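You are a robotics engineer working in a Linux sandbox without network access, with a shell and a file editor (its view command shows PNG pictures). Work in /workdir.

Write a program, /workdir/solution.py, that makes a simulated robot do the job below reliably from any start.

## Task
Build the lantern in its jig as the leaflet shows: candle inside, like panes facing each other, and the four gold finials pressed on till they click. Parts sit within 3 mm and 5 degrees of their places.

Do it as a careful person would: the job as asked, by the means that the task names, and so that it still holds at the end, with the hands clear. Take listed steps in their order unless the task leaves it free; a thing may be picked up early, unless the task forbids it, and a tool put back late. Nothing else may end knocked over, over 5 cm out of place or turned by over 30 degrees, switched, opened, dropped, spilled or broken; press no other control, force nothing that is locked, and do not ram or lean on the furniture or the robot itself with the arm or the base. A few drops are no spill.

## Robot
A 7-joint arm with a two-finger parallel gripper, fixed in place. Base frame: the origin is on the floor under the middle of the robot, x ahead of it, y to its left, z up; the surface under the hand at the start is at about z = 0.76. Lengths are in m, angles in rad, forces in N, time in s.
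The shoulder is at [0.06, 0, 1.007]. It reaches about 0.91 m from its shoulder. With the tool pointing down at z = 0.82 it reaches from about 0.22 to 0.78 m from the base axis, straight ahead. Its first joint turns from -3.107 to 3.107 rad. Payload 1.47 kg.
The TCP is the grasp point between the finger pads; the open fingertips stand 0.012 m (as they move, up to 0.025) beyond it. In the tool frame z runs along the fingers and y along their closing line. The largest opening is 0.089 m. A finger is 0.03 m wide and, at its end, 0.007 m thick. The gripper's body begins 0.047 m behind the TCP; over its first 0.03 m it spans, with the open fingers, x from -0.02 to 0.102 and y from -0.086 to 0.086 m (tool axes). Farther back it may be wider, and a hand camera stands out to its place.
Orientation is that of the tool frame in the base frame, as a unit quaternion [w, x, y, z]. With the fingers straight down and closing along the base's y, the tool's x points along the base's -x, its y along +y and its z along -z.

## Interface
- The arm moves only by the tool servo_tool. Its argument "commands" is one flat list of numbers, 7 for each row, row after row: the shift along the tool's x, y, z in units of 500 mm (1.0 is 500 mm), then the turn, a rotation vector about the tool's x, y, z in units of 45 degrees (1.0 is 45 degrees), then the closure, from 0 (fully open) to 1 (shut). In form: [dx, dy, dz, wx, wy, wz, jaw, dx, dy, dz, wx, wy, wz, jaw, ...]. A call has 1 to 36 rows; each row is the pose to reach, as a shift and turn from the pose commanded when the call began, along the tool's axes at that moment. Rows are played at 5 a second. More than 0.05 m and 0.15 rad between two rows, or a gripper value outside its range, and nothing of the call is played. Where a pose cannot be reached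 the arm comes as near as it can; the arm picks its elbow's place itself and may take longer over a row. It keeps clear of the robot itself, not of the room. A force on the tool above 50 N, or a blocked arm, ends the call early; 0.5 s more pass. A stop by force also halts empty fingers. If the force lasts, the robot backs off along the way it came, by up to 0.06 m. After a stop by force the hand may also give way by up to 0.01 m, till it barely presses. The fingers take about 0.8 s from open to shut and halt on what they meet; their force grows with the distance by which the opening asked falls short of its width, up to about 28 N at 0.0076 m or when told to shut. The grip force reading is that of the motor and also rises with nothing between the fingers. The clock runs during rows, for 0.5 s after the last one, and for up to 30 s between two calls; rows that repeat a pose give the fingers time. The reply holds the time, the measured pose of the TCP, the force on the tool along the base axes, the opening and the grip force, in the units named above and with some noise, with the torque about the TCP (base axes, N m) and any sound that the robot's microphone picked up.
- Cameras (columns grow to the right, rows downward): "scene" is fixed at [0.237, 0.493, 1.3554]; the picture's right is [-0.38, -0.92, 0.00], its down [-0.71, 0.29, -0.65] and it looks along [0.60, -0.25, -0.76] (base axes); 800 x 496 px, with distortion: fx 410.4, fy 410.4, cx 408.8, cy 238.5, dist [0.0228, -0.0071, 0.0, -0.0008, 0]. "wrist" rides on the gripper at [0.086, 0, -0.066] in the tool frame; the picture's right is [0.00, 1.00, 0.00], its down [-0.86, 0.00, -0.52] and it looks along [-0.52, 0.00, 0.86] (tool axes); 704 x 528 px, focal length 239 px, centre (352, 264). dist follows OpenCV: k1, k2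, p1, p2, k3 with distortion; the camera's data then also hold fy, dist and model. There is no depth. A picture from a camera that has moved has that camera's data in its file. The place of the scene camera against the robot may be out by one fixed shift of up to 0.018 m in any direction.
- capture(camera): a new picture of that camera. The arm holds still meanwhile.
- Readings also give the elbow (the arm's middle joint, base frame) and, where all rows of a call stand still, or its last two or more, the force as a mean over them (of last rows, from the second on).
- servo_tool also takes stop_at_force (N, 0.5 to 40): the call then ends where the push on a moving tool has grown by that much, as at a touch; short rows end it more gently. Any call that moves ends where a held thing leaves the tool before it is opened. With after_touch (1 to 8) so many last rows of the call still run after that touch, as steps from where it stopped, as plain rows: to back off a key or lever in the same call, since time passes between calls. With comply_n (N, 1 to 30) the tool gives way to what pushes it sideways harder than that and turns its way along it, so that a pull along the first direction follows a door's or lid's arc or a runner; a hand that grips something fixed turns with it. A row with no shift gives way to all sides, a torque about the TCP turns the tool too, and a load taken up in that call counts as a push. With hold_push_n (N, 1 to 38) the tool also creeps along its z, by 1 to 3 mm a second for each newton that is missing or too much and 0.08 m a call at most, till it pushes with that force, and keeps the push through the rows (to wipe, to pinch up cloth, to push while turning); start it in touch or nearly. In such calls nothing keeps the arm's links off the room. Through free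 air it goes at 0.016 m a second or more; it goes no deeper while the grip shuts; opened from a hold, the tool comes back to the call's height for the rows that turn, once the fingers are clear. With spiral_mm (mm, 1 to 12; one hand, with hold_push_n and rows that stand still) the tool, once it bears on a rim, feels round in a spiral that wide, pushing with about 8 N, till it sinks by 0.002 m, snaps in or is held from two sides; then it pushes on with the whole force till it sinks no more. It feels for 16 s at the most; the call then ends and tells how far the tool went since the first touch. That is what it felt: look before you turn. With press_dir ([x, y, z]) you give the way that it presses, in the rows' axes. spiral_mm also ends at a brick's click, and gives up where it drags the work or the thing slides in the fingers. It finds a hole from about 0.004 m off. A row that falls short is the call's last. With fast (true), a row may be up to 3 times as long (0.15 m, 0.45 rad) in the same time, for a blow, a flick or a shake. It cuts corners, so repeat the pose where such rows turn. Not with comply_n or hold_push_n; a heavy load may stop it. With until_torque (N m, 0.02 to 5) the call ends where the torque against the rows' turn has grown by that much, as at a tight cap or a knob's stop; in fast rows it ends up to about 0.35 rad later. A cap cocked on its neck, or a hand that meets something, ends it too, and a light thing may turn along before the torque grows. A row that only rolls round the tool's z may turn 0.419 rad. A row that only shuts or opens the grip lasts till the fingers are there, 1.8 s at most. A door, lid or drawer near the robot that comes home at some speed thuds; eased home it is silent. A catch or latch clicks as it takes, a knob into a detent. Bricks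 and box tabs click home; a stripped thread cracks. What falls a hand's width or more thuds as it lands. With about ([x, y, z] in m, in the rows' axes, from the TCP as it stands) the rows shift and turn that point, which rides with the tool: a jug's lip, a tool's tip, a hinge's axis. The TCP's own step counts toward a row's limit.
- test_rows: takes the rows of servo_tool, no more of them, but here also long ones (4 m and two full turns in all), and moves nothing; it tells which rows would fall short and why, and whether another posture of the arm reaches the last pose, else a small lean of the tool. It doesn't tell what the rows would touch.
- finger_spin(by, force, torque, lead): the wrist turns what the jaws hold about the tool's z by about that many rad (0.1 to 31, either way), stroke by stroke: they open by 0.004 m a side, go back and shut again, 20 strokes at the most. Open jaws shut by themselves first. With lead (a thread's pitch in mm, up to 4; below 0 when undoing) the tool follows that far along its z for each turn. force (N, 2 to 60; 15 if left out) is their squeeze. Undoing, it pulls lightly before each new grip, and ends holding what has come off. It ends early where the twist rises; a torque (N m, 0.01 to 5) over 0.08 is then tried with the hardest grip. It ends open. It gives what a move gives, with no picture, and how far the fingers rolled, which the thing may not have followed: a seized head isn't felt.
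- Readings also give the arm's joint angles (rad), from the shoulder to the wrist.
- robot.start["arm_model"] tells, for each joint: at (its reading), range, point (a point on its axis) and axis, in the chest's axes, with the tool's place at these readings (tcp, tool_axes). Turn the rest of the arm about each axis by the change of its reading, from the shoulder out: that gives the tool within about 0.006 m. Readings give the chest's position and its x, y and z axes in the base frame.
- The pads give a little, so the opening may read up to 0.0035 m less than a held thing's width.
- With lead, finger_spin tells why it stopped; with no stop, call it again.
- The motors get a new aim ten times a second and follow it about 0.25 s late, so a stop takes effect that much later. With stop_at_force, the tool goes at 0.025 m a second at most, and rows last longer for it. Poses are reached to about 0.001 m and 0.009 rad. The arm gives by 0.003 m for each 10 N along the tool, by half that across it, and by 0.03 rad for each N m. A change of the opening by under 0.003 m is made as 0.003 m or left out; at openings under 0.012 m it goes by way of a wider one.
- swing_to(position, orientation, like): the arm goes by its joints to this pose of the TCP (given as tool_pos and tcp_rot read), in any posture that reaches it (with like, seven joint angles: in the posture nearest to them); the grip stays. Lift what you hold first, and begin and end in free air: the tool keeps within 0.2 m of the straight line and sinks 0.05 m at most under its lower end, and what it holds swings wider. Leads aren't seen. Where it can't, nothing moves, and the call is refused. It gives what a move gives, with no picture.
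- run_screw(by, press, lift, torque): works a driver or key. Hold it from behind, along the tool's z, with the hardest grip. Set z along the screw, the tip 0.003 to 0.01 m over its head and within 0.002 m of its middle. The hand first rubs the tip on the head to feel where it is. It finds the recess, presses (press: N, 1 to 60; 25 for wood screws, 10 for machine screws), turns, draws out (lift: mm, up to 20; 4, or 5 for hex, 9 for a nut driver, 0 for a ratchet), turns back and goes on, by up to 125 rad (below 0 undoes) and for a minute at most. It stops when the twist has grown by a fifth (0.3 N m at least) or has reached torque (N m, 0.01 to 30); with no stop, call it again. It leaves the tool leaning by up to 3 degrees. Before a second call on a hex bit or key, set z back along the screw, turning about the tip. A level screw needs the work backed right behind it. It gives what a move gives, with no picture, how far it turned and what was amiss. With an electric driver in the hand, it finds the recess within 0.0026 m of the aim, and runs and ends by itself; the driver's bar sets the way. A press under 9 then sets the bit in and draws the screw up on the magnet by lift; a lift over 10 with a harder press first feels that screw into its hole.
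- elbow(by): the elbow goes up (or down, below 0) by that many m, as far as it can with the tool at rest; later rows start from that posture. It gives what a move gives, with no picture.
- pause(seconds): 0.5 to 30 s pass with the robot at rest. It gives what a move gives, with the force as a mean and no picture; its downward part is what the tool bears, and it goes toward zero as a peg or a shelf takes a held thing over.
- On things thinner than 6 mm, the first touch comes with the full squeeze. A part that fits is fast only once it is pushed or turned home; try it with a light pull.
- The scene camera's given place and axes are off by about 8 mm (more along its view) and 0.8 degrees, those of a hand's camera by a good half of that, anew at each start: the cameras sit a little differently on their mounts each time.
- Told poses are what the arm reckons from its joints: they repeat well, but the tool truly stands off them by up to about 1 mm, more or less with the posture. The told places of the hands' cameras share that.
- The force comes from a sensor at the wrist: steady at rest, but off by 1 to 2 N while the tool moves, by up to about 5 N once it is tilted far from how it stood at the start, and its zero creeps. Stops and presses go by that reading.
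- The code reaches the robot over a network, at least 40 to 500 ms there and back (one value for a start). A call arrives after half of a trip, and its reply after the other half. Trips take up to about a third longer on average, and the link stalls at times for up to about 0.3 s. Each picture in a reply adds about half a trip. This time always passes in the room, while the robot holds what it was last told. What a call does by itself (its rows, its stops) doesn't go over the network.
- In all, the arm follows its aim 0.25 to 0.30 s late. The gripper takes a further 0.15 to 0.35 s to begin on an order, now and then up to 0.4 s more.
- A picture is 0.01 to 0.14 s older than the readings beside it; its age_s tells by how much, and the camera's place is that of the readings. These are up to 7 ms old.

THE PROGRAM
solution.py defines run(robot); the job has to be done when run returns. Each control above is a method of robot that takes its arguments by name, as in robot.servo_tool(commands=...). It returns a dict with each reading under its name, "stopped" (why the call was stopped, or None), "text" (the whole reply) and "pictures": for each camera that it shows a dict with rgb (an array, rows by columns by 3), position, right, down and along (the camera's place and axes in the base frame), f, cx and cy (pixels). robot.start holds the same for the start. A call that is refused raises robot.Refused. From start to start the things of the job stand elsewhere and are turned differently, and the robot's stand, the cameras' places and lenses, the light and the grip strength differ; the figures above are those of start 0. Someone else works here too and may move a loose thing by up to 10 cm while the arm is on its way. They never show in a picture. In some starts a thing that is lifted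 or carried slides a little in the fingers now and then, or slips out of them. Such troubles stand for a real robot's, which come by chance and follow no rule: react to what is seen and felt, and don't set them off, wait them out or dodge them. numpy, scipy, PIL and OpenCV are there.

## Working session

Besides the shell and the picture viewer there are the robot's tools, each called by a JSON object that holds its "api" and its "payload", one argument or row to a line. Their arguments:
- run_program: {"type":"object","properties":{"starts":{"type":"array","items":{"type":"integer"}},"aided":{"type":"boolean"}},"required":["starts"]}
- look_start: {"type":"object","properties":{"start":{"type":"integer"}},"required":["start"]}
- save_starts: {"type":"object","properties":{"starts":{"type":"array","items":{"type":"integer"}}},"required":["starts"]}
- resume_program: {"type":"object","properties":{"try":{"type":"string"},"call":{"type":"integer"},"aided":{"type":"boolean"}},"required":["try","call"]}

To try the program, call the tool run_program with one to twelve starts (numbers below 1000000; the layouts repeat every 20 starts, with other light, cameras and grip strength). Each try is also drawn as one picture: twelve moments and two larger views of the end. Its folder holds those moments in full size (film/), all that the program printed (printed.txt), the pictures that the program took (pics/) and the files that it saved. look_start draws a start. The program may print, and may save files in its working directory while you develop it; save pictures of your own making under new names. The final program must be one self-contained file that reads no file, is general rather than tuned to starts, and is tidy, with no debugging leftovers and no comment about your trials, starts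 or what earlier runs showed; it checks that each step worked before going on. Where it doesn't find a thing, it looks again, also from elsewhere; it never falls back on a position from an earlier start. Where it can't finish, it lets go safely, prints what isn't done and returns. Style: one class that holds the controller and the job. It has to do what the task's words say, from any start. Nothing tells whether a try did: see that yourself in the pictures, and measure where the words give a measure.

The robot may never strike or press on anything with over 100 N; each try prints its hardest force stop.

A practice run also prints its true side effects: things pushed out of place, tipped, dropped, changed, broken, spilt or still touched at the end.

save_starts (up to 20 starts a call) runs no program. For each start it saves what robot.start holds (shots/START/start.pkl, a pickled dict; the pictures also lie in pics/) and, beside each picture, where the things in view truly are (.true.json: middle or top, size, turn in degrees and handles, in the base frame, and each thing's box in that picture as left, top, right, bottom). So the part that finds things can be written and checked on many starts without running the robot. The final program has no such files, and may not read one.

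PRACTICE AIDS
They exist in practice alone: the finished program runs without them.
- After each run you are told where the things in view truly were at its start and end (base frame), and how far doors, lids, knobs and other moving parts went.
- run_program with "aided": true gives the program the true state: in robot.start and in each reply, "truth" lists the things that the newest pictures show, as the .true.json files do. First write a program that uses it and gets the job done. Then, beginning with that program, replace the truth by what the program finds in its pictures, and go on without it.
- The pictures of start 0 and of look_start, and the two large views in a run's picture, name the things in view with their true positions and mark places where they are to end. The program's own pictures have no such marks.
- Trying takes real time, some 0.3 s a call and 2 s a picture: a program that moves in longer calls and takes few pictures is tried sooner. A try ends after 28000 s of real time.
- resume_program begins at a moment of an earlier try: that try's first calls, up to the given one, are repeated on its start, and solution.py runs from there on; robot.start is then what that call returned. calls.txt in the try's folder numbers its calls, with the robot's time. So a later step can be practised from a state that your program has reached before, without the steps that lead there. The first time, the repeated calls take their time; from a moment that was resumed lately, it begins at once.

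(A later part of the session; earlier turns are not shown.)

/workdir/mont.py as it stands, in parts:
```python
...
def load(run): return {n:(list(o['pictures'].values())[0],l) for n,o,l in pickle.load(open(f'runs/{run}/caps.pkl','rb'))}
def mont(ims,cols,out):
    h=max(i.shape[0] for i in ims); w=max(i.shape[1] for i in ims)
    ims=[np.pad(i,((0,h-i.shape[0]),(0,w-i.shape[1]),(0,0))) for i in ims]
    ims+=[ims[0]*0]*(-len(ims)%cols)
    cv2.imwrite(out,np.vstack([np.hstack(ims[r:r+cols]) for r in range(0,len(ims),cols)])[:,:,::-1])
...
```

View /workdir/v/m.png

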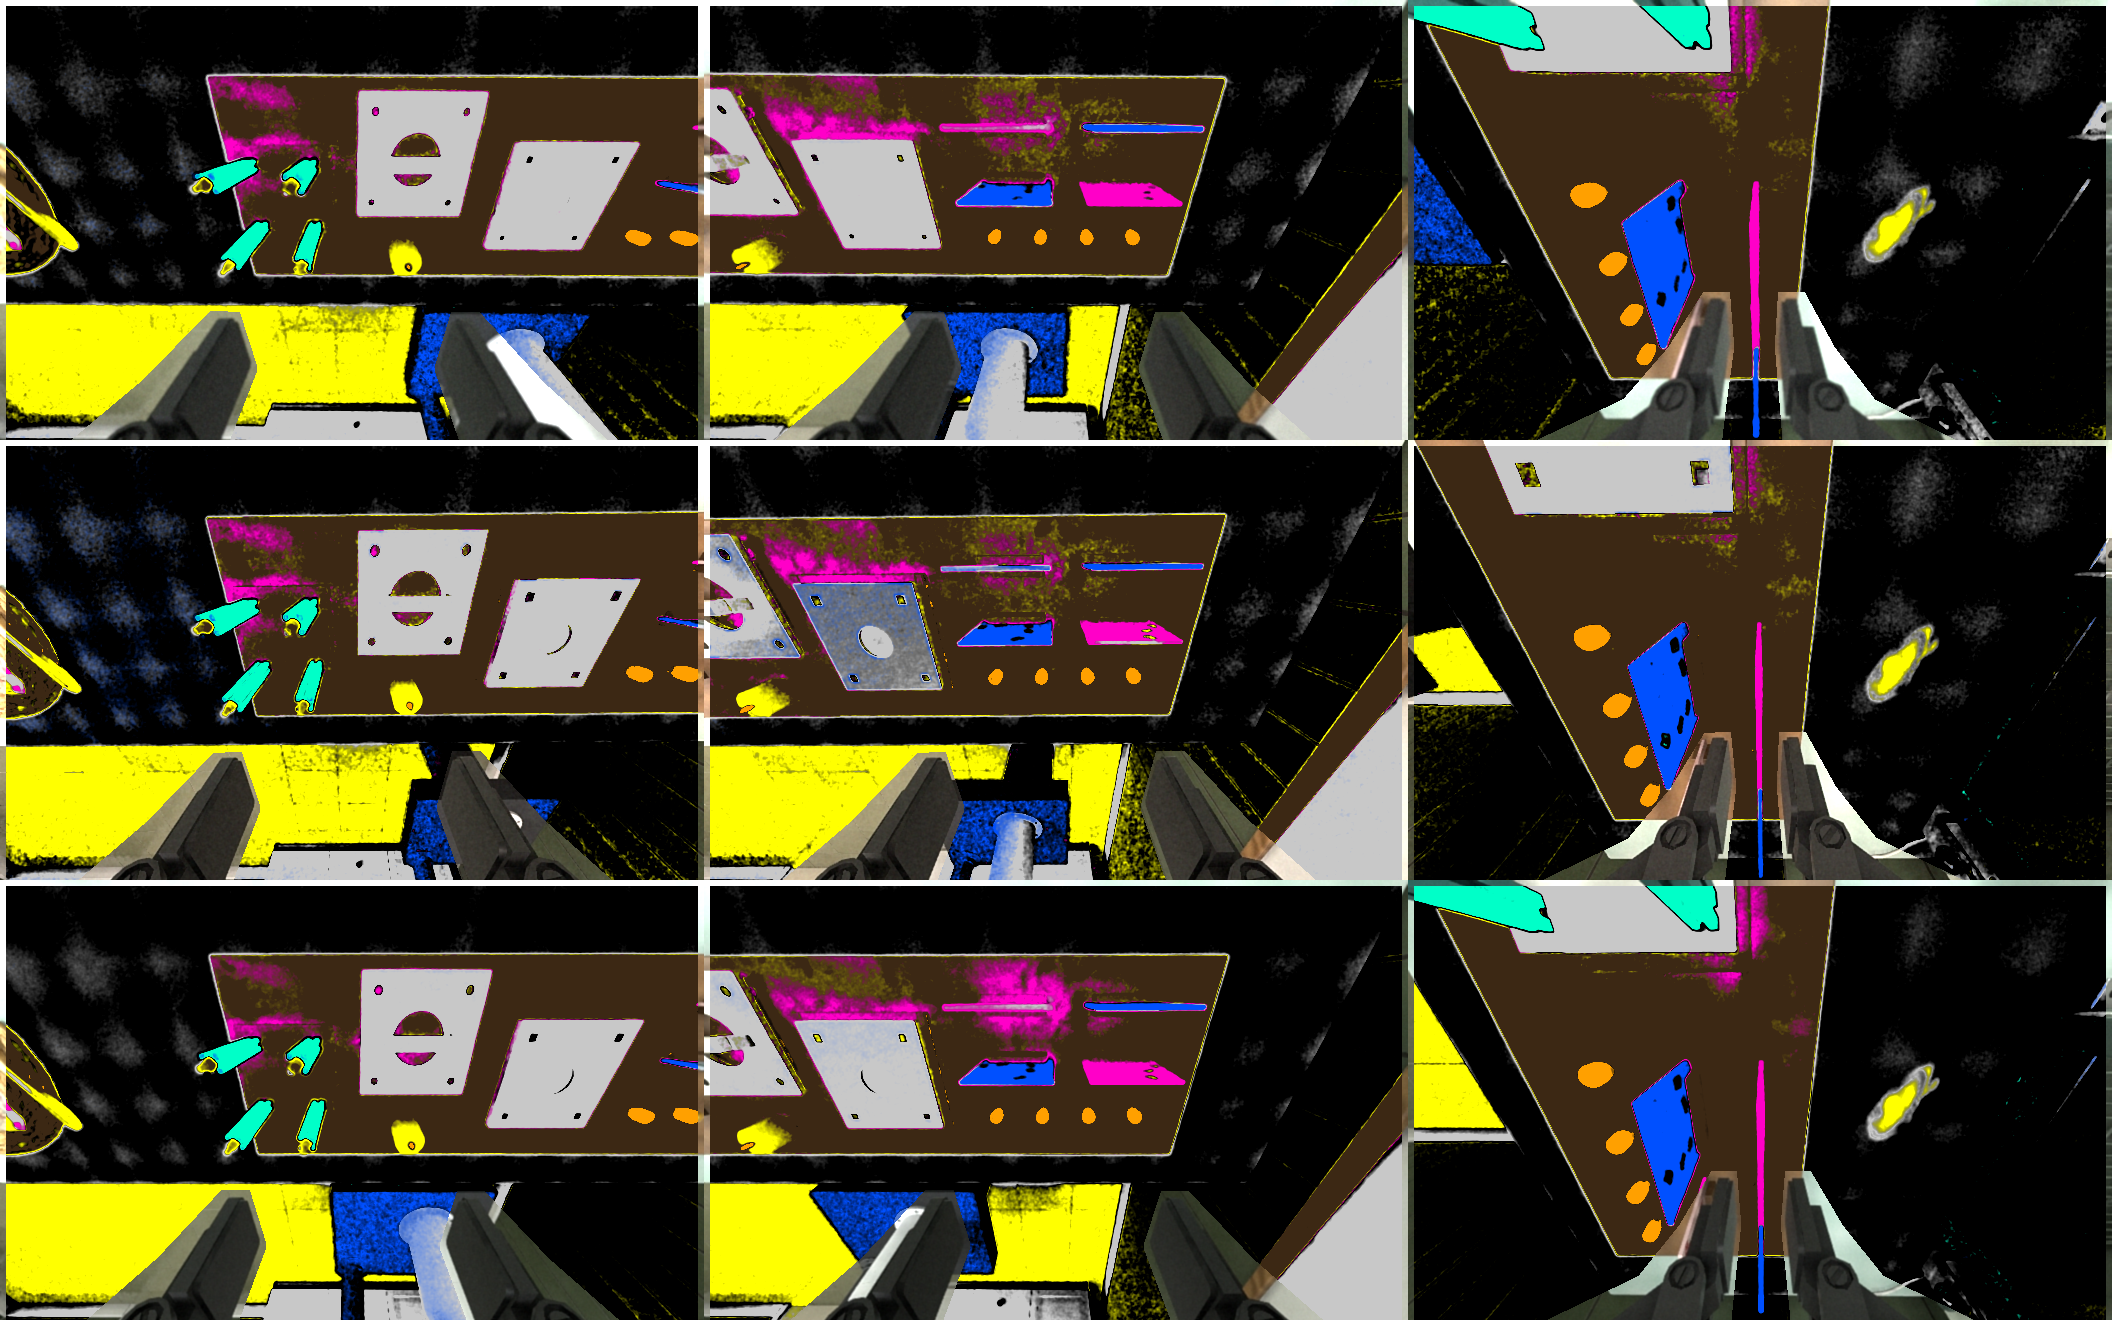

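```bash
cd /workdir; ls; cat part_a.py
```

```text
aided1.py
aided2.py
cal005.npy
colors.py
dev1.py
lib0.py
mont.py
part_a.py
pics
runs
shots
solution.py
start0
t1.py
truth.py
v
"""Builds the papered lantern: candle, posts, panes, top frame and finials, in the leaflet's order.

The hand camera is first calibrated on the lantern's foot. Every part is then found by its colour, measured by
fitting its outline, measured again in the fingers, lined up over its place and lowered by touch.
"""
from types import SimpleNamespace

import cv2
import numpy as np
from scipy.ndimage import gaussian_filter1d
from scipy.optimize import least_squares
from scipy.spatial.transform import Rotation

MM = 0.001
DEG = np.pi / 180
QUARTER = np.pi / 2


# ---------------------------------------------------------------------------------------------- geometry

def pose(position=(0, 0, 0), turn=(0, 0, 0)):
    """A 4 x 4 pose from a position and a rotation vector."""
    matrix = np.eye(4)
    matrix[:3, :3] = Rotation.from_rotvec(turn).as_matrix()
    matrix[:3, 3] = position
    return matrix


def upright(position, yaw):
    return pose(position, (0, 0, yaw))


def shifted(matrix, by):
    return pose(by) @ matrix


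def raised(matrix, by):
    return shifted(matrix, (0, 0, by))


def at_height(matrix, z):
    return raised(matrix, z - matrix[2, 3])


def inverse(matrix):
    return np.linalg.inv(matrix)


def carry(matrix, points):
    return np.asarray(points) @ matrix[:3, :3].T + matrix[:3, 3]


def rotvec(matrix):
    return Rotation.from_matrix(matrix[:3, :3]).as_rotvec()


def heading(matrix):
    return np.arctan2(matrix[1, 0], matrix[0, 0])


def unit(vectors):
    return vectors / np.maximum(np.linalg.norm(vectors, axis=-1, keepdims=True), 1e-12)


def grid(*axes):
    return np.stack(np.meshgrid(*axes, indexing="ij"), -1).reshape(-1, len(axes))


def box(x, y, z):
    """The corners of a box with these half widths in x and y and this span in z, all in mm."""
    return grid((-x, x), (-y, y), z) * MM


def lathe(*profile):
    """Points on a round body given as (radius, height) pairs in mm."""
    angle = np.arange(32) * np.pi / 16
    return np.array([(r * np.cos(a), r * np.sin(a), z) for r, z in profile for a in angle]) * MM


def square_rim(centre, half, count, hole=False):
    """Points on a level square's edges with their normals, which point away from the material."""
    along = np.linspace(-1, 1, count + 2)[1:-1]
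    side = np.array([(half, u * half, 0, 1, 0, 0) for u in along])
    turns = [pose(turn=(0, 0, k * QUARTER)) for k in range(4)]
    points = np.vstack([carry(turn, side[:, :3]) for turn in turns])
    normals = np.vstack([carry(turn, side[:, 3:]) for turn in turns])
    return np.hstack([(points + centre) * MM, -normals if hole else normals])


def round_hole(centre, radius, count):
    normals = np.array([(np.cos(a), np.sin(a), 0) for a in np.arange(count) * 2 * np.pi / count])
    return np.hstack([(radius * normals + centre) * MM, -normals])


# ---------------------------------------------------------------------------------------------- the kit
# A part's origin is the middle of the face that it stands on; the foot's is the middle of its top.

CORNERS = np.array([(48, 48, 0), (48, -48, 0), (-48, 48, 0), (-48, -48, 0)])
FOOT_RIM = np.vstack([square_rim((0, 0, 0), 65, 16)] + [square_rim(c, 5.5, 3, hole=True) for c in CORNERS])
FRAME_RIM = np.vstack([square_rim((0, 0, 8), 65, 16)] + [round_hole(c + (0, 0, 8), 5.7, 12) for c in CORNERS])
NO_RIM = np.zeros((0, 6))
PANE = box(43, 1.5, (0, 96))
PIN = lathe((3, 110), (3, 116.5), (1.6, 119))


def kind(name, solids, outlines, rim=NO_RIM, **facts):
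    return SimpleNamespace(name=name, solids=solids, outlines=outlines, rim=rim, **facts)


FOOT = kind("foot", [box(73, 73, (-22, -6)), box(65, 65, (-22, 0))], [], FOOT_RIM)
CANDLE = kind("candle", [lathe((19, 0), (19, 48)), lathe((4, 48), (4, 56), (0.5, 64))],
              [("cream", lathe((19, 0), (19, 48)))])
POST = kind("post", [box(8, 8, (0, 100)), lathe((5, 100), (5, 105), (3, 117), (1.6, 119)), box(5, 5, (-12, 0))],
            [("teal", box(8, 8, (0, 100))), ("wood", PIN)])
PINK = kind("pink pane", [PANE], [("pink", PANE)])
BLUE = kind("blue pane", [PANE], [("blue", PANE)])
FRAME = kind("top frame", [box(65, 65, (0, 8)), box(45, 7, (8, 44))], [], FRAME_RIM)
CAP = lathe((8.2, 0), (9, 1), (9, 14), (8.3, 16.7), (6.4, 19), (3.4, 20.5), (0.5, 21))
FINIAL = kind("finial", [CAP], [("gold", CAP)])

# Colours as spans of log(red / green), log(blue / green) and brightness, all against the foot's white.
COLOURS = {
    "teal": ((-3.0, -0.27), (-0.25, 0.3), (0.05, 0.8)),
    "gold": ((-0.05, 0.7), (-4.0, -0.58), (0.08, 1.5)),
    "cream": ((-0.06, 0.125), (-0.55, -0.1), (0.22, 1.5)),
    "wood": ((0.06, 0.36), (-0.7, -0.12), (0.12, 1.3)),
    "pink": ((0.06, 0.8), (-0.06, 0.22), (0.15, 1.5)),
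    "blue": ((-0.5, 0.0), (0.06, 0.7), (0.15, 1.5)),
    "brown": ((0.1, 0.45), (-0.55, -0.04), (0.1, 0.8)),
    "white": ((-0.07, 0.07), (-0.09, 0.09), (0.5, 1.6)),
}


# ---------------------------------------------------------------------------------------------- the robot

MOUNT = pose((0.0864, 0, -0.0657), (0, -31.12 * DEG, 0)) @ pose(turn=(0, 0, QUARTER))
FULL_OPENING = 0.0887


def finger_reach(opening):
    """How far the fingertips stand beyond the TCP."""
    return np.interp(opening, (0, 0.018, 0.044, 0.07, FULL_OPENING), (0.0255, 0.0253, 0.0232, 0.018, 0.012))


def finger_solids(opening):
    """Convex pieces round both fingers and their links, in the tool frame."""
    tip, half = finger_reach(opening), opening / 2
    rings = ((0.009, tip), (0.015, tip - 0.03), (0.022, tip - 0.048), (0.045, tip - 0.062), (0.045, -0.06))
    pieces = []
    for side in (-1, 1):
        levels = [grid((-0.017, 0.017), (side * half, side * (half + thick)), (z,)) for thick, z in rings]
        pieces += [np.vstack(pair) for pair in zip(levels, levels[1:])]
    return pieces


# ---------------------------------------------------------------------------------------------- pictures

def make_picture(data, correction, opening):
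    told = np.eye(4)
    told[:3, :3] = Rotation.from_matrix(np.column_stack([data["right"], data["down"], data["along"]])).as_matrix()
    told[:3, 3] = data["position"]
    return SimpleNamespace(
        rgb=cv2.GaussianBlur(data["rgb"].astype(np.float32), (0, 0), 0.6), told=told, camera=told @ correction,
        tool=told @ inverse(MOUNT), f=data["f"], centre=np.array([data["cx"], data["cy"]]) - 0.5,
        opening=opening, white=None, tints={})


def project(picture, points, camera=None):
    camera = picture.camera if camera is None else camera
    local = (points - camera[:3, 3]) @ camera[:3, :3]
    return picture.f * local[..., :2] / np.maximum(local[..., 2:], 0.01) + picture.centre


def read(image, pixels):
    """Bilinear values of an image at these pixels; beyond its border they are zero."""
    flat = pixels.reshape(-1, 2).astype(np.float32)
    rows = -(-len(flat) // 1024)
    values = cv2.remap(image, np.resize(flat, (rows, 1024, 2)), None, cv2.INTER_LINEAR)
    return values.reshape(rows * 1024, -1)[:len(flat)].reshape(pixels.shape[:-1] + image.shape[2:])


def tint(picture, colour):
    """How well each pixel matches one of the kit's colours, from 0 to 1."""
    if colour not in picture.tints:
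        rgb = (cv2.GaussianBlur(picture.rgb, (0, 0), 0.6) + 2) / picture.white
        measures = np.log(rgb[..., 0] / rgb[..., 1]), np.log(rgb[..., 2] / rgb[..., 1]), rgb.mean(2)
        match = 1.0
        for measure, (low, high) in zip(measures, COLOURS[colour]):
            match = match * np.clip(np.minimum(measure - low, high - measure) / 0.06 + 0.5, 0, 1)
        picture.tints[colour] = match.astype(np.float32)
    return picture.tints[colour]


def clear_view(picture, solids=(), margin=3):
    """A mask of the pixels that neither the gripper nor these convex solids (base frame) cover."""
    height, width = picture.rgb.shape[:2]
    mask = np.zeros((height, width), np.uint8)
    mask[3:int(0.9 * height), 3:width - 3] = 1
    for solid in [carry(picture.tool, piece) for piece in finger_solids(picture.opening)] + list(solids):
        pixels = np.clip(project(picture, solid), -4000, 4000)
        cv2.fillConvexPoly(mask, cv2.convexHull(np.round(pixels).astype(np.int32)), 0)
    return cv2.erode(mask, np.ones((2 * margin + 1,) * 2, np.uint8)).astype(np.float32)


def outline(picture, placed, solid):
    """Points of a convex solid that lie on its outline in the picture, with the outline's outward normals."""
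    pixels = project(picture, carry(placed, solid))
    order = cv2.convexHull(pixels.astype(np.float32), returnPoints=False).ravel()
    points, normals, run = [], [], 0.0
    for a, b in zip(order, np.roll(order, -1)):
        edge = pixels[b] - pixels[a]
        length = np.linalg.norm(edge)
        run += length
        if run < 2 or length < 0.3:
            continue
        run, count = 0.0, int(np.clip(length / 2, 1, 14))
        normal = np.array([edge[1], -edge[0]]) / length
        normal *= np.sign(normal @ (pixels[a] - pixels.mean(0)))
        points += [solid[a] + (solid[b] - solid[a]) * (k + 1) / (count + 1) for k in range(count)]
        normals += [normal] * count
    return np.reshape(points, (-1, 3)), np.reshape(normals, (-1, 2))


def rim_normals(picture, placed, rim):
    points, outward = rim[:, :3], rim[:, 3:]
    pixels = project(picture, carry(placed, points))
    along = project(picture, carry(placed, points + 0.1 * MM * np.cross(outward, (0, 0, 1)))) - pixels
    across = project(picture, carry(placed, points + 0.1 * MM * outward)) - pixels
    normals = unit(along[:, ::-1] * (1, -1))
    return normals * np.sign((normals * across).sum(1, keepdims=True))


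def find_edges(picture, pixels, normals, colour, reach):
    """Searches along each normal for where the colour (or, with none, the brightness) ends."""
    offsets = np.arange(-reach - 2, reach + 2.01, 0.25)
    line = pixels[:, None] + offsets[:, None] * normals[:, None]
    beside = (normals[:, ::-1] * (0.7, -0.7))[:, None]
    profile = sum(read(picture.rgb, line + k * beside) for k in (-1, 0, 1)) / 3
    slope = 4 * gaussian_filter1d(profile, 2.5, axis=1, order=1)
    if colour is None:
        steepness = score = -slope.mean(2)
        least = 6.0
    else:
        match = read(tint(picture, colour), line)
        steepness = np.sqrt((slope ** 2).mean(2))
        score = np.sqrt(steepness) * (np.roll(match, 7, 1) - np.roll(match, -7, 1))
        least = 0.55
    peaks = (steepness >= np.roll(steepness, 1, 1)) & (steepness > np.roll(steepness, -1, 1))
    score = score * peaks * (np.abs(offsets) <= reach)
    best = np.argmax(score / (1 + 0.5 * (offsets / reach) ** 2), 1).clip(1, len(offsets) - 2)
    rows = np.arange(len(best))
    before, top, after = (steepness[rows, best + k] for k in (-1, 0, 1))
    offset = offsets[best] + 0.125 * np.clip((before - after) / np.minimum(before - 2 * top + after, -1e-6), -2, 2)
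    return pixels + offset[:, None] * normals, score[rows, best] > least


def match_edges(picture, mask, shape, placed, reach):
    """Pairs a shape's visible edge points with edges in the picture; also tells how many were looked for."""
    groups = [(colour,) + outline(picture, placed, solid) for colour, solid in shape.outlines]
    if len(shape.rim):
        groups.append((None, shape.rim[:, :3], rim_normals(picture, placed, shape.rim)))
    pairs, sought = [], 0
    for colour, points, normals in groups:
        pixels = project(picture, carry(placed, points))
        seen = read(mask, pixels) > 0.5
        if seen.any():
            edges, found = find_edges(picture, pixels[seen], normals[seen], colour, reach)
            pairs.append(np.hstack([points[seen], edges, normals[seen]])[found])
            sought += seen.sum()
    return np.vstack(pairs) if pairs else np.zeros((0, 7)), sought


def edge_errors(picture, pairs, placed, camera=None):
    return ((project(picture, carry(placed, pairs[:, :3]), camera) - pairs[:, 3:5]) * pairs[:, 5:]).sum(1)


def soften(errors, scale):
    """Turns errors into ones whose squares grow only slowly for outliers."""
    return np.sign(errors) * scale * np.sqrt(np.log1p((errors / scale) ** 2))


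def fit_shape(views, shape, guess, spread, axes=None, reaches=(8, 4, 2)):
    """Fits a shape's pose to (picture, mask) views.

    spread gives the expected error of the guess: three shifts and three turns, along and about the axes (the
    guess's own, if none are given). The result also tells what share of the visible outline was matched.
    """
    axes = guess if axes is None else axes
    spread, local = np.asarray(spread, float), inverse(axes) @ guess
    free = np.flatnonzero(spread)

    def place(values):
        change = np.zeros(6)
        change[free] = values[:-1] * spread[free]
        return axes @ pose(change[:3], change[3:]) @ local

    def errors(values):
        placed = place(values)
        return np.concatenate([edge_errors(view[0], pairs, placed) + 0.3 * values[-1]
                               for view, (pairs, _) in zip(views, matches)])

    values = np.zeros(len(free) + 1)
    for reach in reaches:
        matches = [match_edges(picture, mask, shape, place(values), reach) for picture, mask in views]
        values = least_squares(lambda v: np.r_[soften(errors(v), max(0.5, reach / 3)) / 0.5, v], values,
                               method="lm", max_nfev=100).x
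    matched = int((np.abs(errors(values)) < 1).sum())
    sought = sum(count for _, count in matches)
    return SimpleNamespace(pose=place(values), matched=matched, share=matched / max(sought, 1))


def fit_camera(pictures, foot):
    """The hand camera's offset from its told place and the foot's pose, from many pictures of the foot."""
    spread = np.array([8 * MM] * 3 + [1 * DEG] * 3 + [20 * MM] * 3 + [5 * DEG, 0.4])

    def unpack(values):
        v = values * spread
        return pose(v[:3], v[3:6]), foot @ upright(v[6:9], v[9]), v[10]

    def errors(values):
        correction, placed, bias = unpack(values)
        return np.concatenate([edge_errors(picture, pairs, placed, picture.told @ correction) + bias
                               for picture, (pairs, _) in zip(pictures, matches)])

    values = np.zeros(len(spread))
    masks = [clear_view(picture, margin=10) for picture in pictures]
    for reach in (14, 10, 6, 3, 2, 2):
        correction, placed, _ = unpack(values)
        for picture in pictures:
            picture.camera = picture.told @ correction
        matches = [match_edges(picture, mask, FOOT, placed, reach) for picture, mask in zip(pictures, masks)]
        values = least_squares(lambda v: np.r_[soften(errors(v), max(0.4, reach / 4)) / 0.4, v], values,
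                               method="lm", max_nfev=200).x
    correction, placed, _ = unpack(values)
    share = (np.abs(errors(values)) < 1).sum() / max(sum(count for _, count in matches), 1)
    return correction, placed, share
```

```bash
cd /workdir; cat t1.py; cat mont.py; cat lib0.py; cat aided2.py
```

```text
from part_a import *
from mont import *
import time,sys
np.set_printoptions(linewidth=200,suppress=True,precision=2)
RUNS=['006_start0']+[f'008_start{s}' for s in (1,2,3,10,11,17)]
def setup(run,verbose=True):
    D=loadt(run); T=D['survey'][2]; F=np.array([t for t in T if 'foot' in t['name']][0]['centre']); F[2]=.822
    ps=[make_picture(D[f'cal{i}'][0],np.eye(4),D[f'cal{i}'][1]['grip_width']) for i in range(7)]
    t=time.time(); c,foot,share=fit_camera(ps,upright(F+[.003,-.003,.003],.02))
    if verbose: print(run,c[:3,3]*1e3,rotvec(c)*1e3,(foot[:3,3]-F)*1e3,round(heading(foot)*1e3,1),round(share,2),round(time.time()-t,1))
    pts=carry(foot,grid((-.035,.035),np.linspace(-.035,.035,9),(0,)))
    white=np.median(np.vstack([read(p.rgb,project(p,pts)) for p in ps]),0)
    def pic(n):
        p=make_picture(D[n][0],c,D[n][1]['grip_width']); p.white=white; return p
    return D,F,foot,pic
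if __name__=='__main__':
    ims=[]
    for run in RUNS:
        D,F,foot,pic=setup(run)
        if run in('008_start1','008_start10','008_start17'):
          for n in ('left','right','pane0_look'):
            p=pic(n); o=np.zeros_like(p.rgb)
            for k,col in dict(brown=(60,40,20),white=(200,200,200),teal=(0,255,200),gold=(255,160,0),cream=(255,255,0),pink=(255,0,200),blue=(0,80,255)).items():
                m=tint(p,k)[...,None]; o=o*(1-m)+m*col
            o=o*clear_view(p)[...,None]+p.rgb*(1-clear_view(p)[...,None])*1.5
            ims.append(o.clip(0,255).astype(np.uint8)[:440])
    mont(ims,3,'v/m.png')
import pickle,cv2,sys,numpy as np
def load(run): return {n:(list(o['pictures'].values())[0],l) for n,o,l in pickle.load(open(f'runs/{run}/caps.pkl','rb'))}
def mont(ims,cols,out):
    h=max(i.shape[0] for i in ims); w=max(i.shape[1] for i in ims)
    ims=[np.pad(i,((0,h-i.shape[0]),(0,w-i.shape[1]),(0,0))) for i in ims]
    ims+=[ims[0]*0]*(-len(ims)%cols)
    cv2.imwrite(out,np.vstack([np.hstack(ims[r:r+cols]) for r in range(0,len(ims),cols)])[:,:,::-1])
def crop(im,box,k): 
    x0,y0,x1,y1=box; return cv2.resize(im[y0:y1,x0:x1],None,fx=k,fy=k,interpolation=cv2.INTER_CUBIC)
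def loadt(run): return {n:(list(o['pictures'].values())[0],l,o.get('truth')) for n,o,l in pickle.load(open(f'runs/{run}/caps.pkl','rb'))}
import numpy as np, cv2, pickle, time
from scipy.spatial.transform import Rotation as Rot
def qR(q): return Rot.from_quat([q[1],q[2],q[3],q[0]]).as_matrix()
def Rq(R):
    q=Rot.from_matrix(R).as_quat(); return [float(q[3]),float(q[0]),float(q[1]),float(q[2])]
def down(psi):
    c,s=np.cos(psi),np.sin(psi)
    return np.array([[c,s,0],[s,-c,0],[0,0,-1.]])
CAM=np.array([0.086,0,-0.066]); CAMR=np.array([[0,-.8555,-.5179],[1,0,0],[0,-.5179,.8555]])
class Arm:
    def __init__(s,robot):
        s.r=robot; s.last=robot.start; s.jaw=0.; s.sync(); s.n=0; s.log=[]
    def sync(s):
        s.p=np.array(s.last['tool_pos']); s.R=qR(s.last['tcp_rot'])
    def rows(s,poses):
        out=[]
        for p,R,j in poses:
            out+=list(s.R.T@(p-s.p)/.5)+list(Rot.from_matrix(s.R.T@R).as_rotvec()/(np.pi/4))+[j]
        return [float(x) for x in out]
    def go(s,p=None,R=None,jaw=None,step=.04,hold=0,**kw):
        p=s.p if p is None else np.array(p,float); R=s.R if R is None else R; jaw=s.jaw if jaw is None else jaw
        rv=Rot.from_matrix(s.R.T@R).as_rotvec()
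        n=max(1,int(np.ceil(max(np.linalg.norm(p-s.p)/step,np.linalg.norm(rv)/.13))))
        poses=[(s.p+(p-s.p)*k/n,s.R@Rot.from_rotvec(rv*k/n).as_matrix(),jaw) for k in range(1,n+1)]
        poses+=[poses[-1]]*hold
        while poses:
            part,poses=poses[:36],poses[36:]
            s.last=s.r.servo_tool(commands=s.rows(part),**kw); s.p,s.R,s.jaw=part[-1]
            if s.last['stopped']: 
                s.sync(); break
        return s.last
    def swing(s,p,R,like=None):
        kw={} if like is None else {'like':like}
        s.last=s.r.swing_to(position=[float(x) for x in p],orientation=Rq(R),**kw); s.p=np.array(p,float); s.R=R
        return s.last
    def cap(s,name,cam='wrist'):
        o=s.r.capture(camera=cam); d=o['pictures'][cam]
        s.log.append((name,o,s.last)); pickle.dump(s.log,open('caps.pkl','wb'))
        print('cap',name,s.last['tool_pos'],s.last['tcp_rot'],s.last['joint angles'],list(o))
        return o
    def campose(s,eye,target,up_x):
        """tool pose so that camera sits at eye and looks at target; picture right = up_x"""
        a=np.array(target,float)-eye; a/=np.linalg.norm(a)
        r=np.array(up_x,float); r-=a*(r@a); r/=np.linalg.norm(r); d=np.cross(a,r)
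        R=np.column_stack([r,d,a])@CAMR.T
        return np.array(eye)-R@CAM,R
import numpy as np, cv2, pickle, time
from scipy.spatial.transform import Rotation as Rot
def qR(q): return Rot.from_quat([q[1],q[2],q[3],q[0]]).as_matrix()
def Rq(R):
    q=Rot.from_matrix(R).as_quat(); return [float(q[3]),float(q[0]),float(q[1]),float(q[2])]
def down(psi):
    c,s=np.cos(psi),np.sin(psi)
    return np.array([[c,s,0],[s,-c,0],[0,0,-1.]])
CAM=np.array([0.086,0,-0.066]); CAMR=np.array([[0,-.8555,-.5179],[1,0,0],[0,-.5179,.8555]])
class Arm:
    def __init__(s,robot):
        s.r=robot; s.last=robot.start; s.jaw=0.; s.sync(); s.n=0; s.log=[]
    def sync(s):
        s.p=np.array(s.last['tool_pos']); s.R=qR(s.last['tcp_rot'])
    def rows(s,poses):
        out=[]
        for p,R,j in poses:
            out+=list(s.R.T@(p-s.p)/.5)+list(Rot.from_matrix(s.R.T@R).as_rotvec()/(np.pi/4))+[j]
        return [float(x) for x in out]
    def go(s,p=None,R=None,jaw=None,step=.04,hold=0,**kw):
        p=s.p if p is None else np.array(p,float); R=s.R if R is None else R; jaw=s.jaw if jaw is None else jaw
        rv=Rot.from_matrix(s.R.T@R).as_rotvec()
        n=max(1,int(np.ceil(max(np.linalg.norm(p-s.p)/step,np.linalg.norm(rv)/.13))))
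        poses=[(s.p+(p-s.p)*k/n,s.R@Rot.from_rotvec(rv*k/n).as_matrix(),jaw) for k in range(1,n+1)]
        poses+=[poses[-1]]*hold
        while poses:
            part,poses=poses[:36],poses[36:]
            s.last=s.r.servo_tool(commands=s.rows(part),**kw); s.p,s.R,s.jaw=part[-1]
            if 'heard' in s.last or (s.last['stopped'] and 'as was asked' not in s.last['stopped']): print('!!!',s.last['t'],s.last.get('heard'),s.last['stopped'],s.last['tool_pos'],s.last['grip_width'],s.last['grasp_force'])
            if s.last['stopped']: 
                s.sync(); break
        return s.last
    def swing(s,p,R,like=None):
        kw={} if like is None else {'like':like}
        s.last=s.r.swing_to(position=[float(x) for x in p],orientation=Rq(R),**kw); s.p=np.array(p,float); s.R=R
        return s.last
    def cap(s,name,cam='wrist'):
        o=s.r.capture(camera=cam); d=o['pictures'][cam]
        s.log.append((name,o,s.last)); pickle.dump(s.log,open('caps.pkl','wb'))
        print('cap',name,s.last['tool_pos'],s.last['tcp_rot'],s.last['joint angles'],list(o))
        return o
    def campose(s,eye,target,up_x):
        """tool pose so that camera sits at eye and looks at target; picture right = up_x"""
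        a=np.array(target,float)-eye; a/=np.linalg.norm(a)
        r=np.array(up_x,float); r-=a*(r@a); r/=np.linalg.norm(r); d=np.cross(a,r)
        R=np.column_stack([r,d,a])@CAMR.T
        return np.array(eye)-R@CAM,R
def run(robot):
    a=Arm(robot); PI=np.pi
    def cap(name):
        o=robot.capture(camera='wrist'); a.log.append((name,o,a.last)); return o
    def say(tag):
        l=a.last; extra=[x for x in l['text'].split('\n') if not any(x.startswith(k) for k in ('t:','tool_pos','tcp_rot','wrist_f','torque','grip_w','grasp_f','joint','elbow','chest','mean f'))]
        print(tag,l['t'],l['tool_pos'],l.get('mean force',l['wrist_force']),l['torque'],l['grip_width'],(l['stopped'] or '')[:30],[e[:100] for e in extra if 'stopped in row' not in e])
    def jaw(w): return 1-w/.0887
    def psi(): return np.arctan2(a.R[1,0],a.R[0,0])
    def travel(xy,z,ps,j=None):
        if a.p[2]<z: a.go([a.p[0],a.p[1],z])
        p0=a.p.copy(); p1=np.r_[xy,p0[2]]; s0=psi(); n=int(abs(ps-s0)/2.5)+1
        for k in range(1,n+1): a.go(p0+(p1-p0)*k/n,down(s0+(ps-s0)*k/n),jaw=j)
        if a.p[2]>z: a.go(np.r_[xy,z])
    def z(v,**kw): return a.go([a.p[0],a.p[1],v],**kw)
    def find(name,near):
        T=[t for t in a.log[-1][1]['truth'] if name in t['name']]
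        if not T: print('MOVED unseen',name); return near
        t=min(T,key=lambda t:np.linalg.norm(np.array(t['centre'][:2])-near)); 
        if np.linalg.norm(np.array(t['centre'][:2])-near)>.002 or t['tilt'] or abs(t['yaw']+90)>1: print('MOVED',t,near)
        return np.array(t['centre'][:2])
    def held(name):
        T=[t for t in a.log[-1][1]['truth'] if name in t['name']]
        if not T: print('   held: none'); return
        t=min(T,key=lambda t:np.linalg.norm(np.array(t['centre'])-a.p)); print('   held',a.log[-1][0],np.round((t['centre']-a.p)*1e3,1),t['yaw'],t['tilt'],a.last['grip_width'],a.last['grasp_force'])
    try:
        a.swing([.45,.03,1.12],down(0),like=[0.07,-.2,0,1.9,0,1.5,.07]); o=cap('survey')
        F=np.array([t for t in o['truth'] if 'foot' in t['name']][0]['centre'][:2])
        for i,(dx,dy,zz,ps,tilt) in enumerate([(0,0,.95,0,(0,0)),(-.04,.06,.97,0,(.35,0)),(-.04,-.06,.97,0,(-.35,0)),(-.02,-.02,.95,PI/2,(0,0)),(.03,-.04,.95,2.4,(0,0)),(.02,.02,.95,-PI/2,(0,0)),(.03,.04,.95,-2.4,(0,0))]):
            a.go(R=down(psi())); travel(F+[dx,dy],zz,ps); a.go(R=a.R@Rot.from_rotvec([*tilt,0]).as_matrix()); cap(f'cal{i}')
        a.go(R=down(psi()))
        travel(F+[0,.25],1.05,0); cap('left'); travel(F+[0,-.22],1.05,0); cap('right')
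        # candle
        c=F+[-.075,.175]; travel(c,1.0,0); cap('candle_far'); c=find('candle',c); travel(c,.9,0,jaw(.07)); cap('candle_look'); c=find('candle',c); travel(c,.9,0); z(.842); cap('candle_pre'); a.go(jaw=1,hold=4); say('grip candle'); cap('candle_grip'); held('candle')
        travel(F,.92,0); z(.875); cap('candle_hover'); held('candle'); z(.868); z(.85,step=.001,stop_at_force=4); say('candle down'); cap('candle_in'); a.go(jaw=jaw(.06),hold=3); z(.92); cap('candle_done')
        for i,(src,dst) in enumerate([((.04,.295),(1,1)),((.04,.365),(1,-1)),((-.035,.295),(-1,1)),((-.035,.365),(-1,-1))]):
            c=F+src; travel(c,1.0,0,jaw(.04)); z(.965); cap(f'post{i}_look'); c=find('post',c); travel(c,.965,0); z(.9); cap(f'post{i}_pre'); a.go(jaw=1,hold=4); say('grip post'); cap(f'post{i}_grip'); held('post')
            z(.92,step=.007); travel(F+np.array(dst)*.048,1.05,0); z(.935); cap(f'post{i}_hover'); held('post'); z(.924); z(.905,step=.001,stop_at_force=5); say('post down')
            if a.p[2]>.913:
                a.go(hold=1,hold_push_n=10,spiral_mm=3); a.sync(); say('spiral')
            cap(f'post{i}_in'); held('post'); a.go(jaw=jaw(.036),hold=3); z(1.0); cap(f'post{i}_done')
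        for i,(src,dst,ps) in enumerate([((.08,-.175),(1,0),PI/2),((.02,-.175),(0,1),0),((.08,-.295),(0,-1),0),((.02,-.295),(-1,0),PI/2)]):
            c=F+src; travel(c,1.0,PI/2,jaw(.025)); z(.94); cap(f'pane{i}_look'); c=find('pane',c); travel(c,.94,PI/2); z(.895); cap(f'pane{i}_pre'); a.go(jaw=1,hold=4); say('grip pane'); cap(f'pane{i}_grip'); held('pane')
            z(.93,step=.01); travel(F+np.array(dst)*.048,1.055,ps); z(1.035); cap(f'pane{i}_hover'); held('pane'); z(1.022); z(1.0,step=.001,stop_at_force=4); say('pane in'); cap(f'pane{i}_enter')
            if not a.last['stopped']:
                z(.925,step=.004,stop_at_force=5); say('pane mid'); z(.912,step=.001,stop_at_force=5); say('pane down')
            cap(f'pane{i}_in'); held('pane'); a.go(jaw=jaw(.02),hold=3); z(1.0); cap(f'pane{i}_done')
        c=F+[.045,.175]; travel(c,1.0,PI/2,jaw(.045)); cap('frame_far'); c=find('frame',c); travel(c,.92,PI/2); cap('frame_look'); c=find('frame',c); travel(c,.92,PI/2); z(.858); cap('frame_pre'); a.go(jaw=1,hold=4); say('grip frame'); cap('frame_grip'); held('frame')
        z(.88,step=.007); travel(F,1.02,PI/2); z(1.0); cap('frame_hover'); held('frame'); z(.994); z(.967,step=.001,stop_at_force=6); say('frame down'); cap('frame_in'); held('frame'); a.go(jaw=jaw(.04),hold=3); z(1.03); cap('frame_done')
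        for i,dst in enumerate([(1,1),(1,-1),(-1,1),(-1,-1)]):
            c=F+[-.05,-.14-.062*i]; travel(c,1.03,-PI/2,jaw(.036)); z(.885); cap(f'fin{i}_look'); c=find('finial',c); travel(c,.885,-PI/2); z(.838); cap(f'fin{i}_pre'); a.go(jaw=1,hold=4); say('grip fin'); cap(f'fin{i}_grip'); held('finial')
            z(.855,step=.006); travel(F+np.array(dst)*.048,1.03,-PI/2); z(.985); cap(f'fin{i}_hover'); held('finial'); z(.974); z(.955,step=.001,stop_at_force=5); say('fin touch'); cap(f'fin{i}_touch'); held('finial')
            a.go(jaw=jaw(.036),hold=3); z(.995); cap(f'fin{i}_set'); a.go(jaw=1,hold=3); z(.98); z(.97,step=.001,stop_at_force=3); z(a.p[2]-.013,step=.001); say('press'); z(.99,step=.005); z(1.03,jaw=jaw(.036)); cap(f'fin{i}_done')
    finally:
        pickle.dump(a.log,open('caps.pkl','wb')); print('END')
```

```bash
cd /workdir; cat > t2.py <<'E'
from mont import *
D=load('008_start1')
mont([D[n][0]['rgb'] for n in ('survey','left','right','candle_look','post0_look','post0_grip')],3,'v/m.png')
mont([D[n][0]['rgb'] for n in ('post1_hover','pane0_look','pane0_grip','pane1_hover','frame_look','frame_grip')],3,'v/m2.png')
mont([D[n][0]['rgb'] for n in ('frame_hover','fin0_look','fin0_grip','fin0_hover','fin3_done','candle_hover')],3,'v/m3.png')
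E
python t2.py
```

```text
(no output)
```

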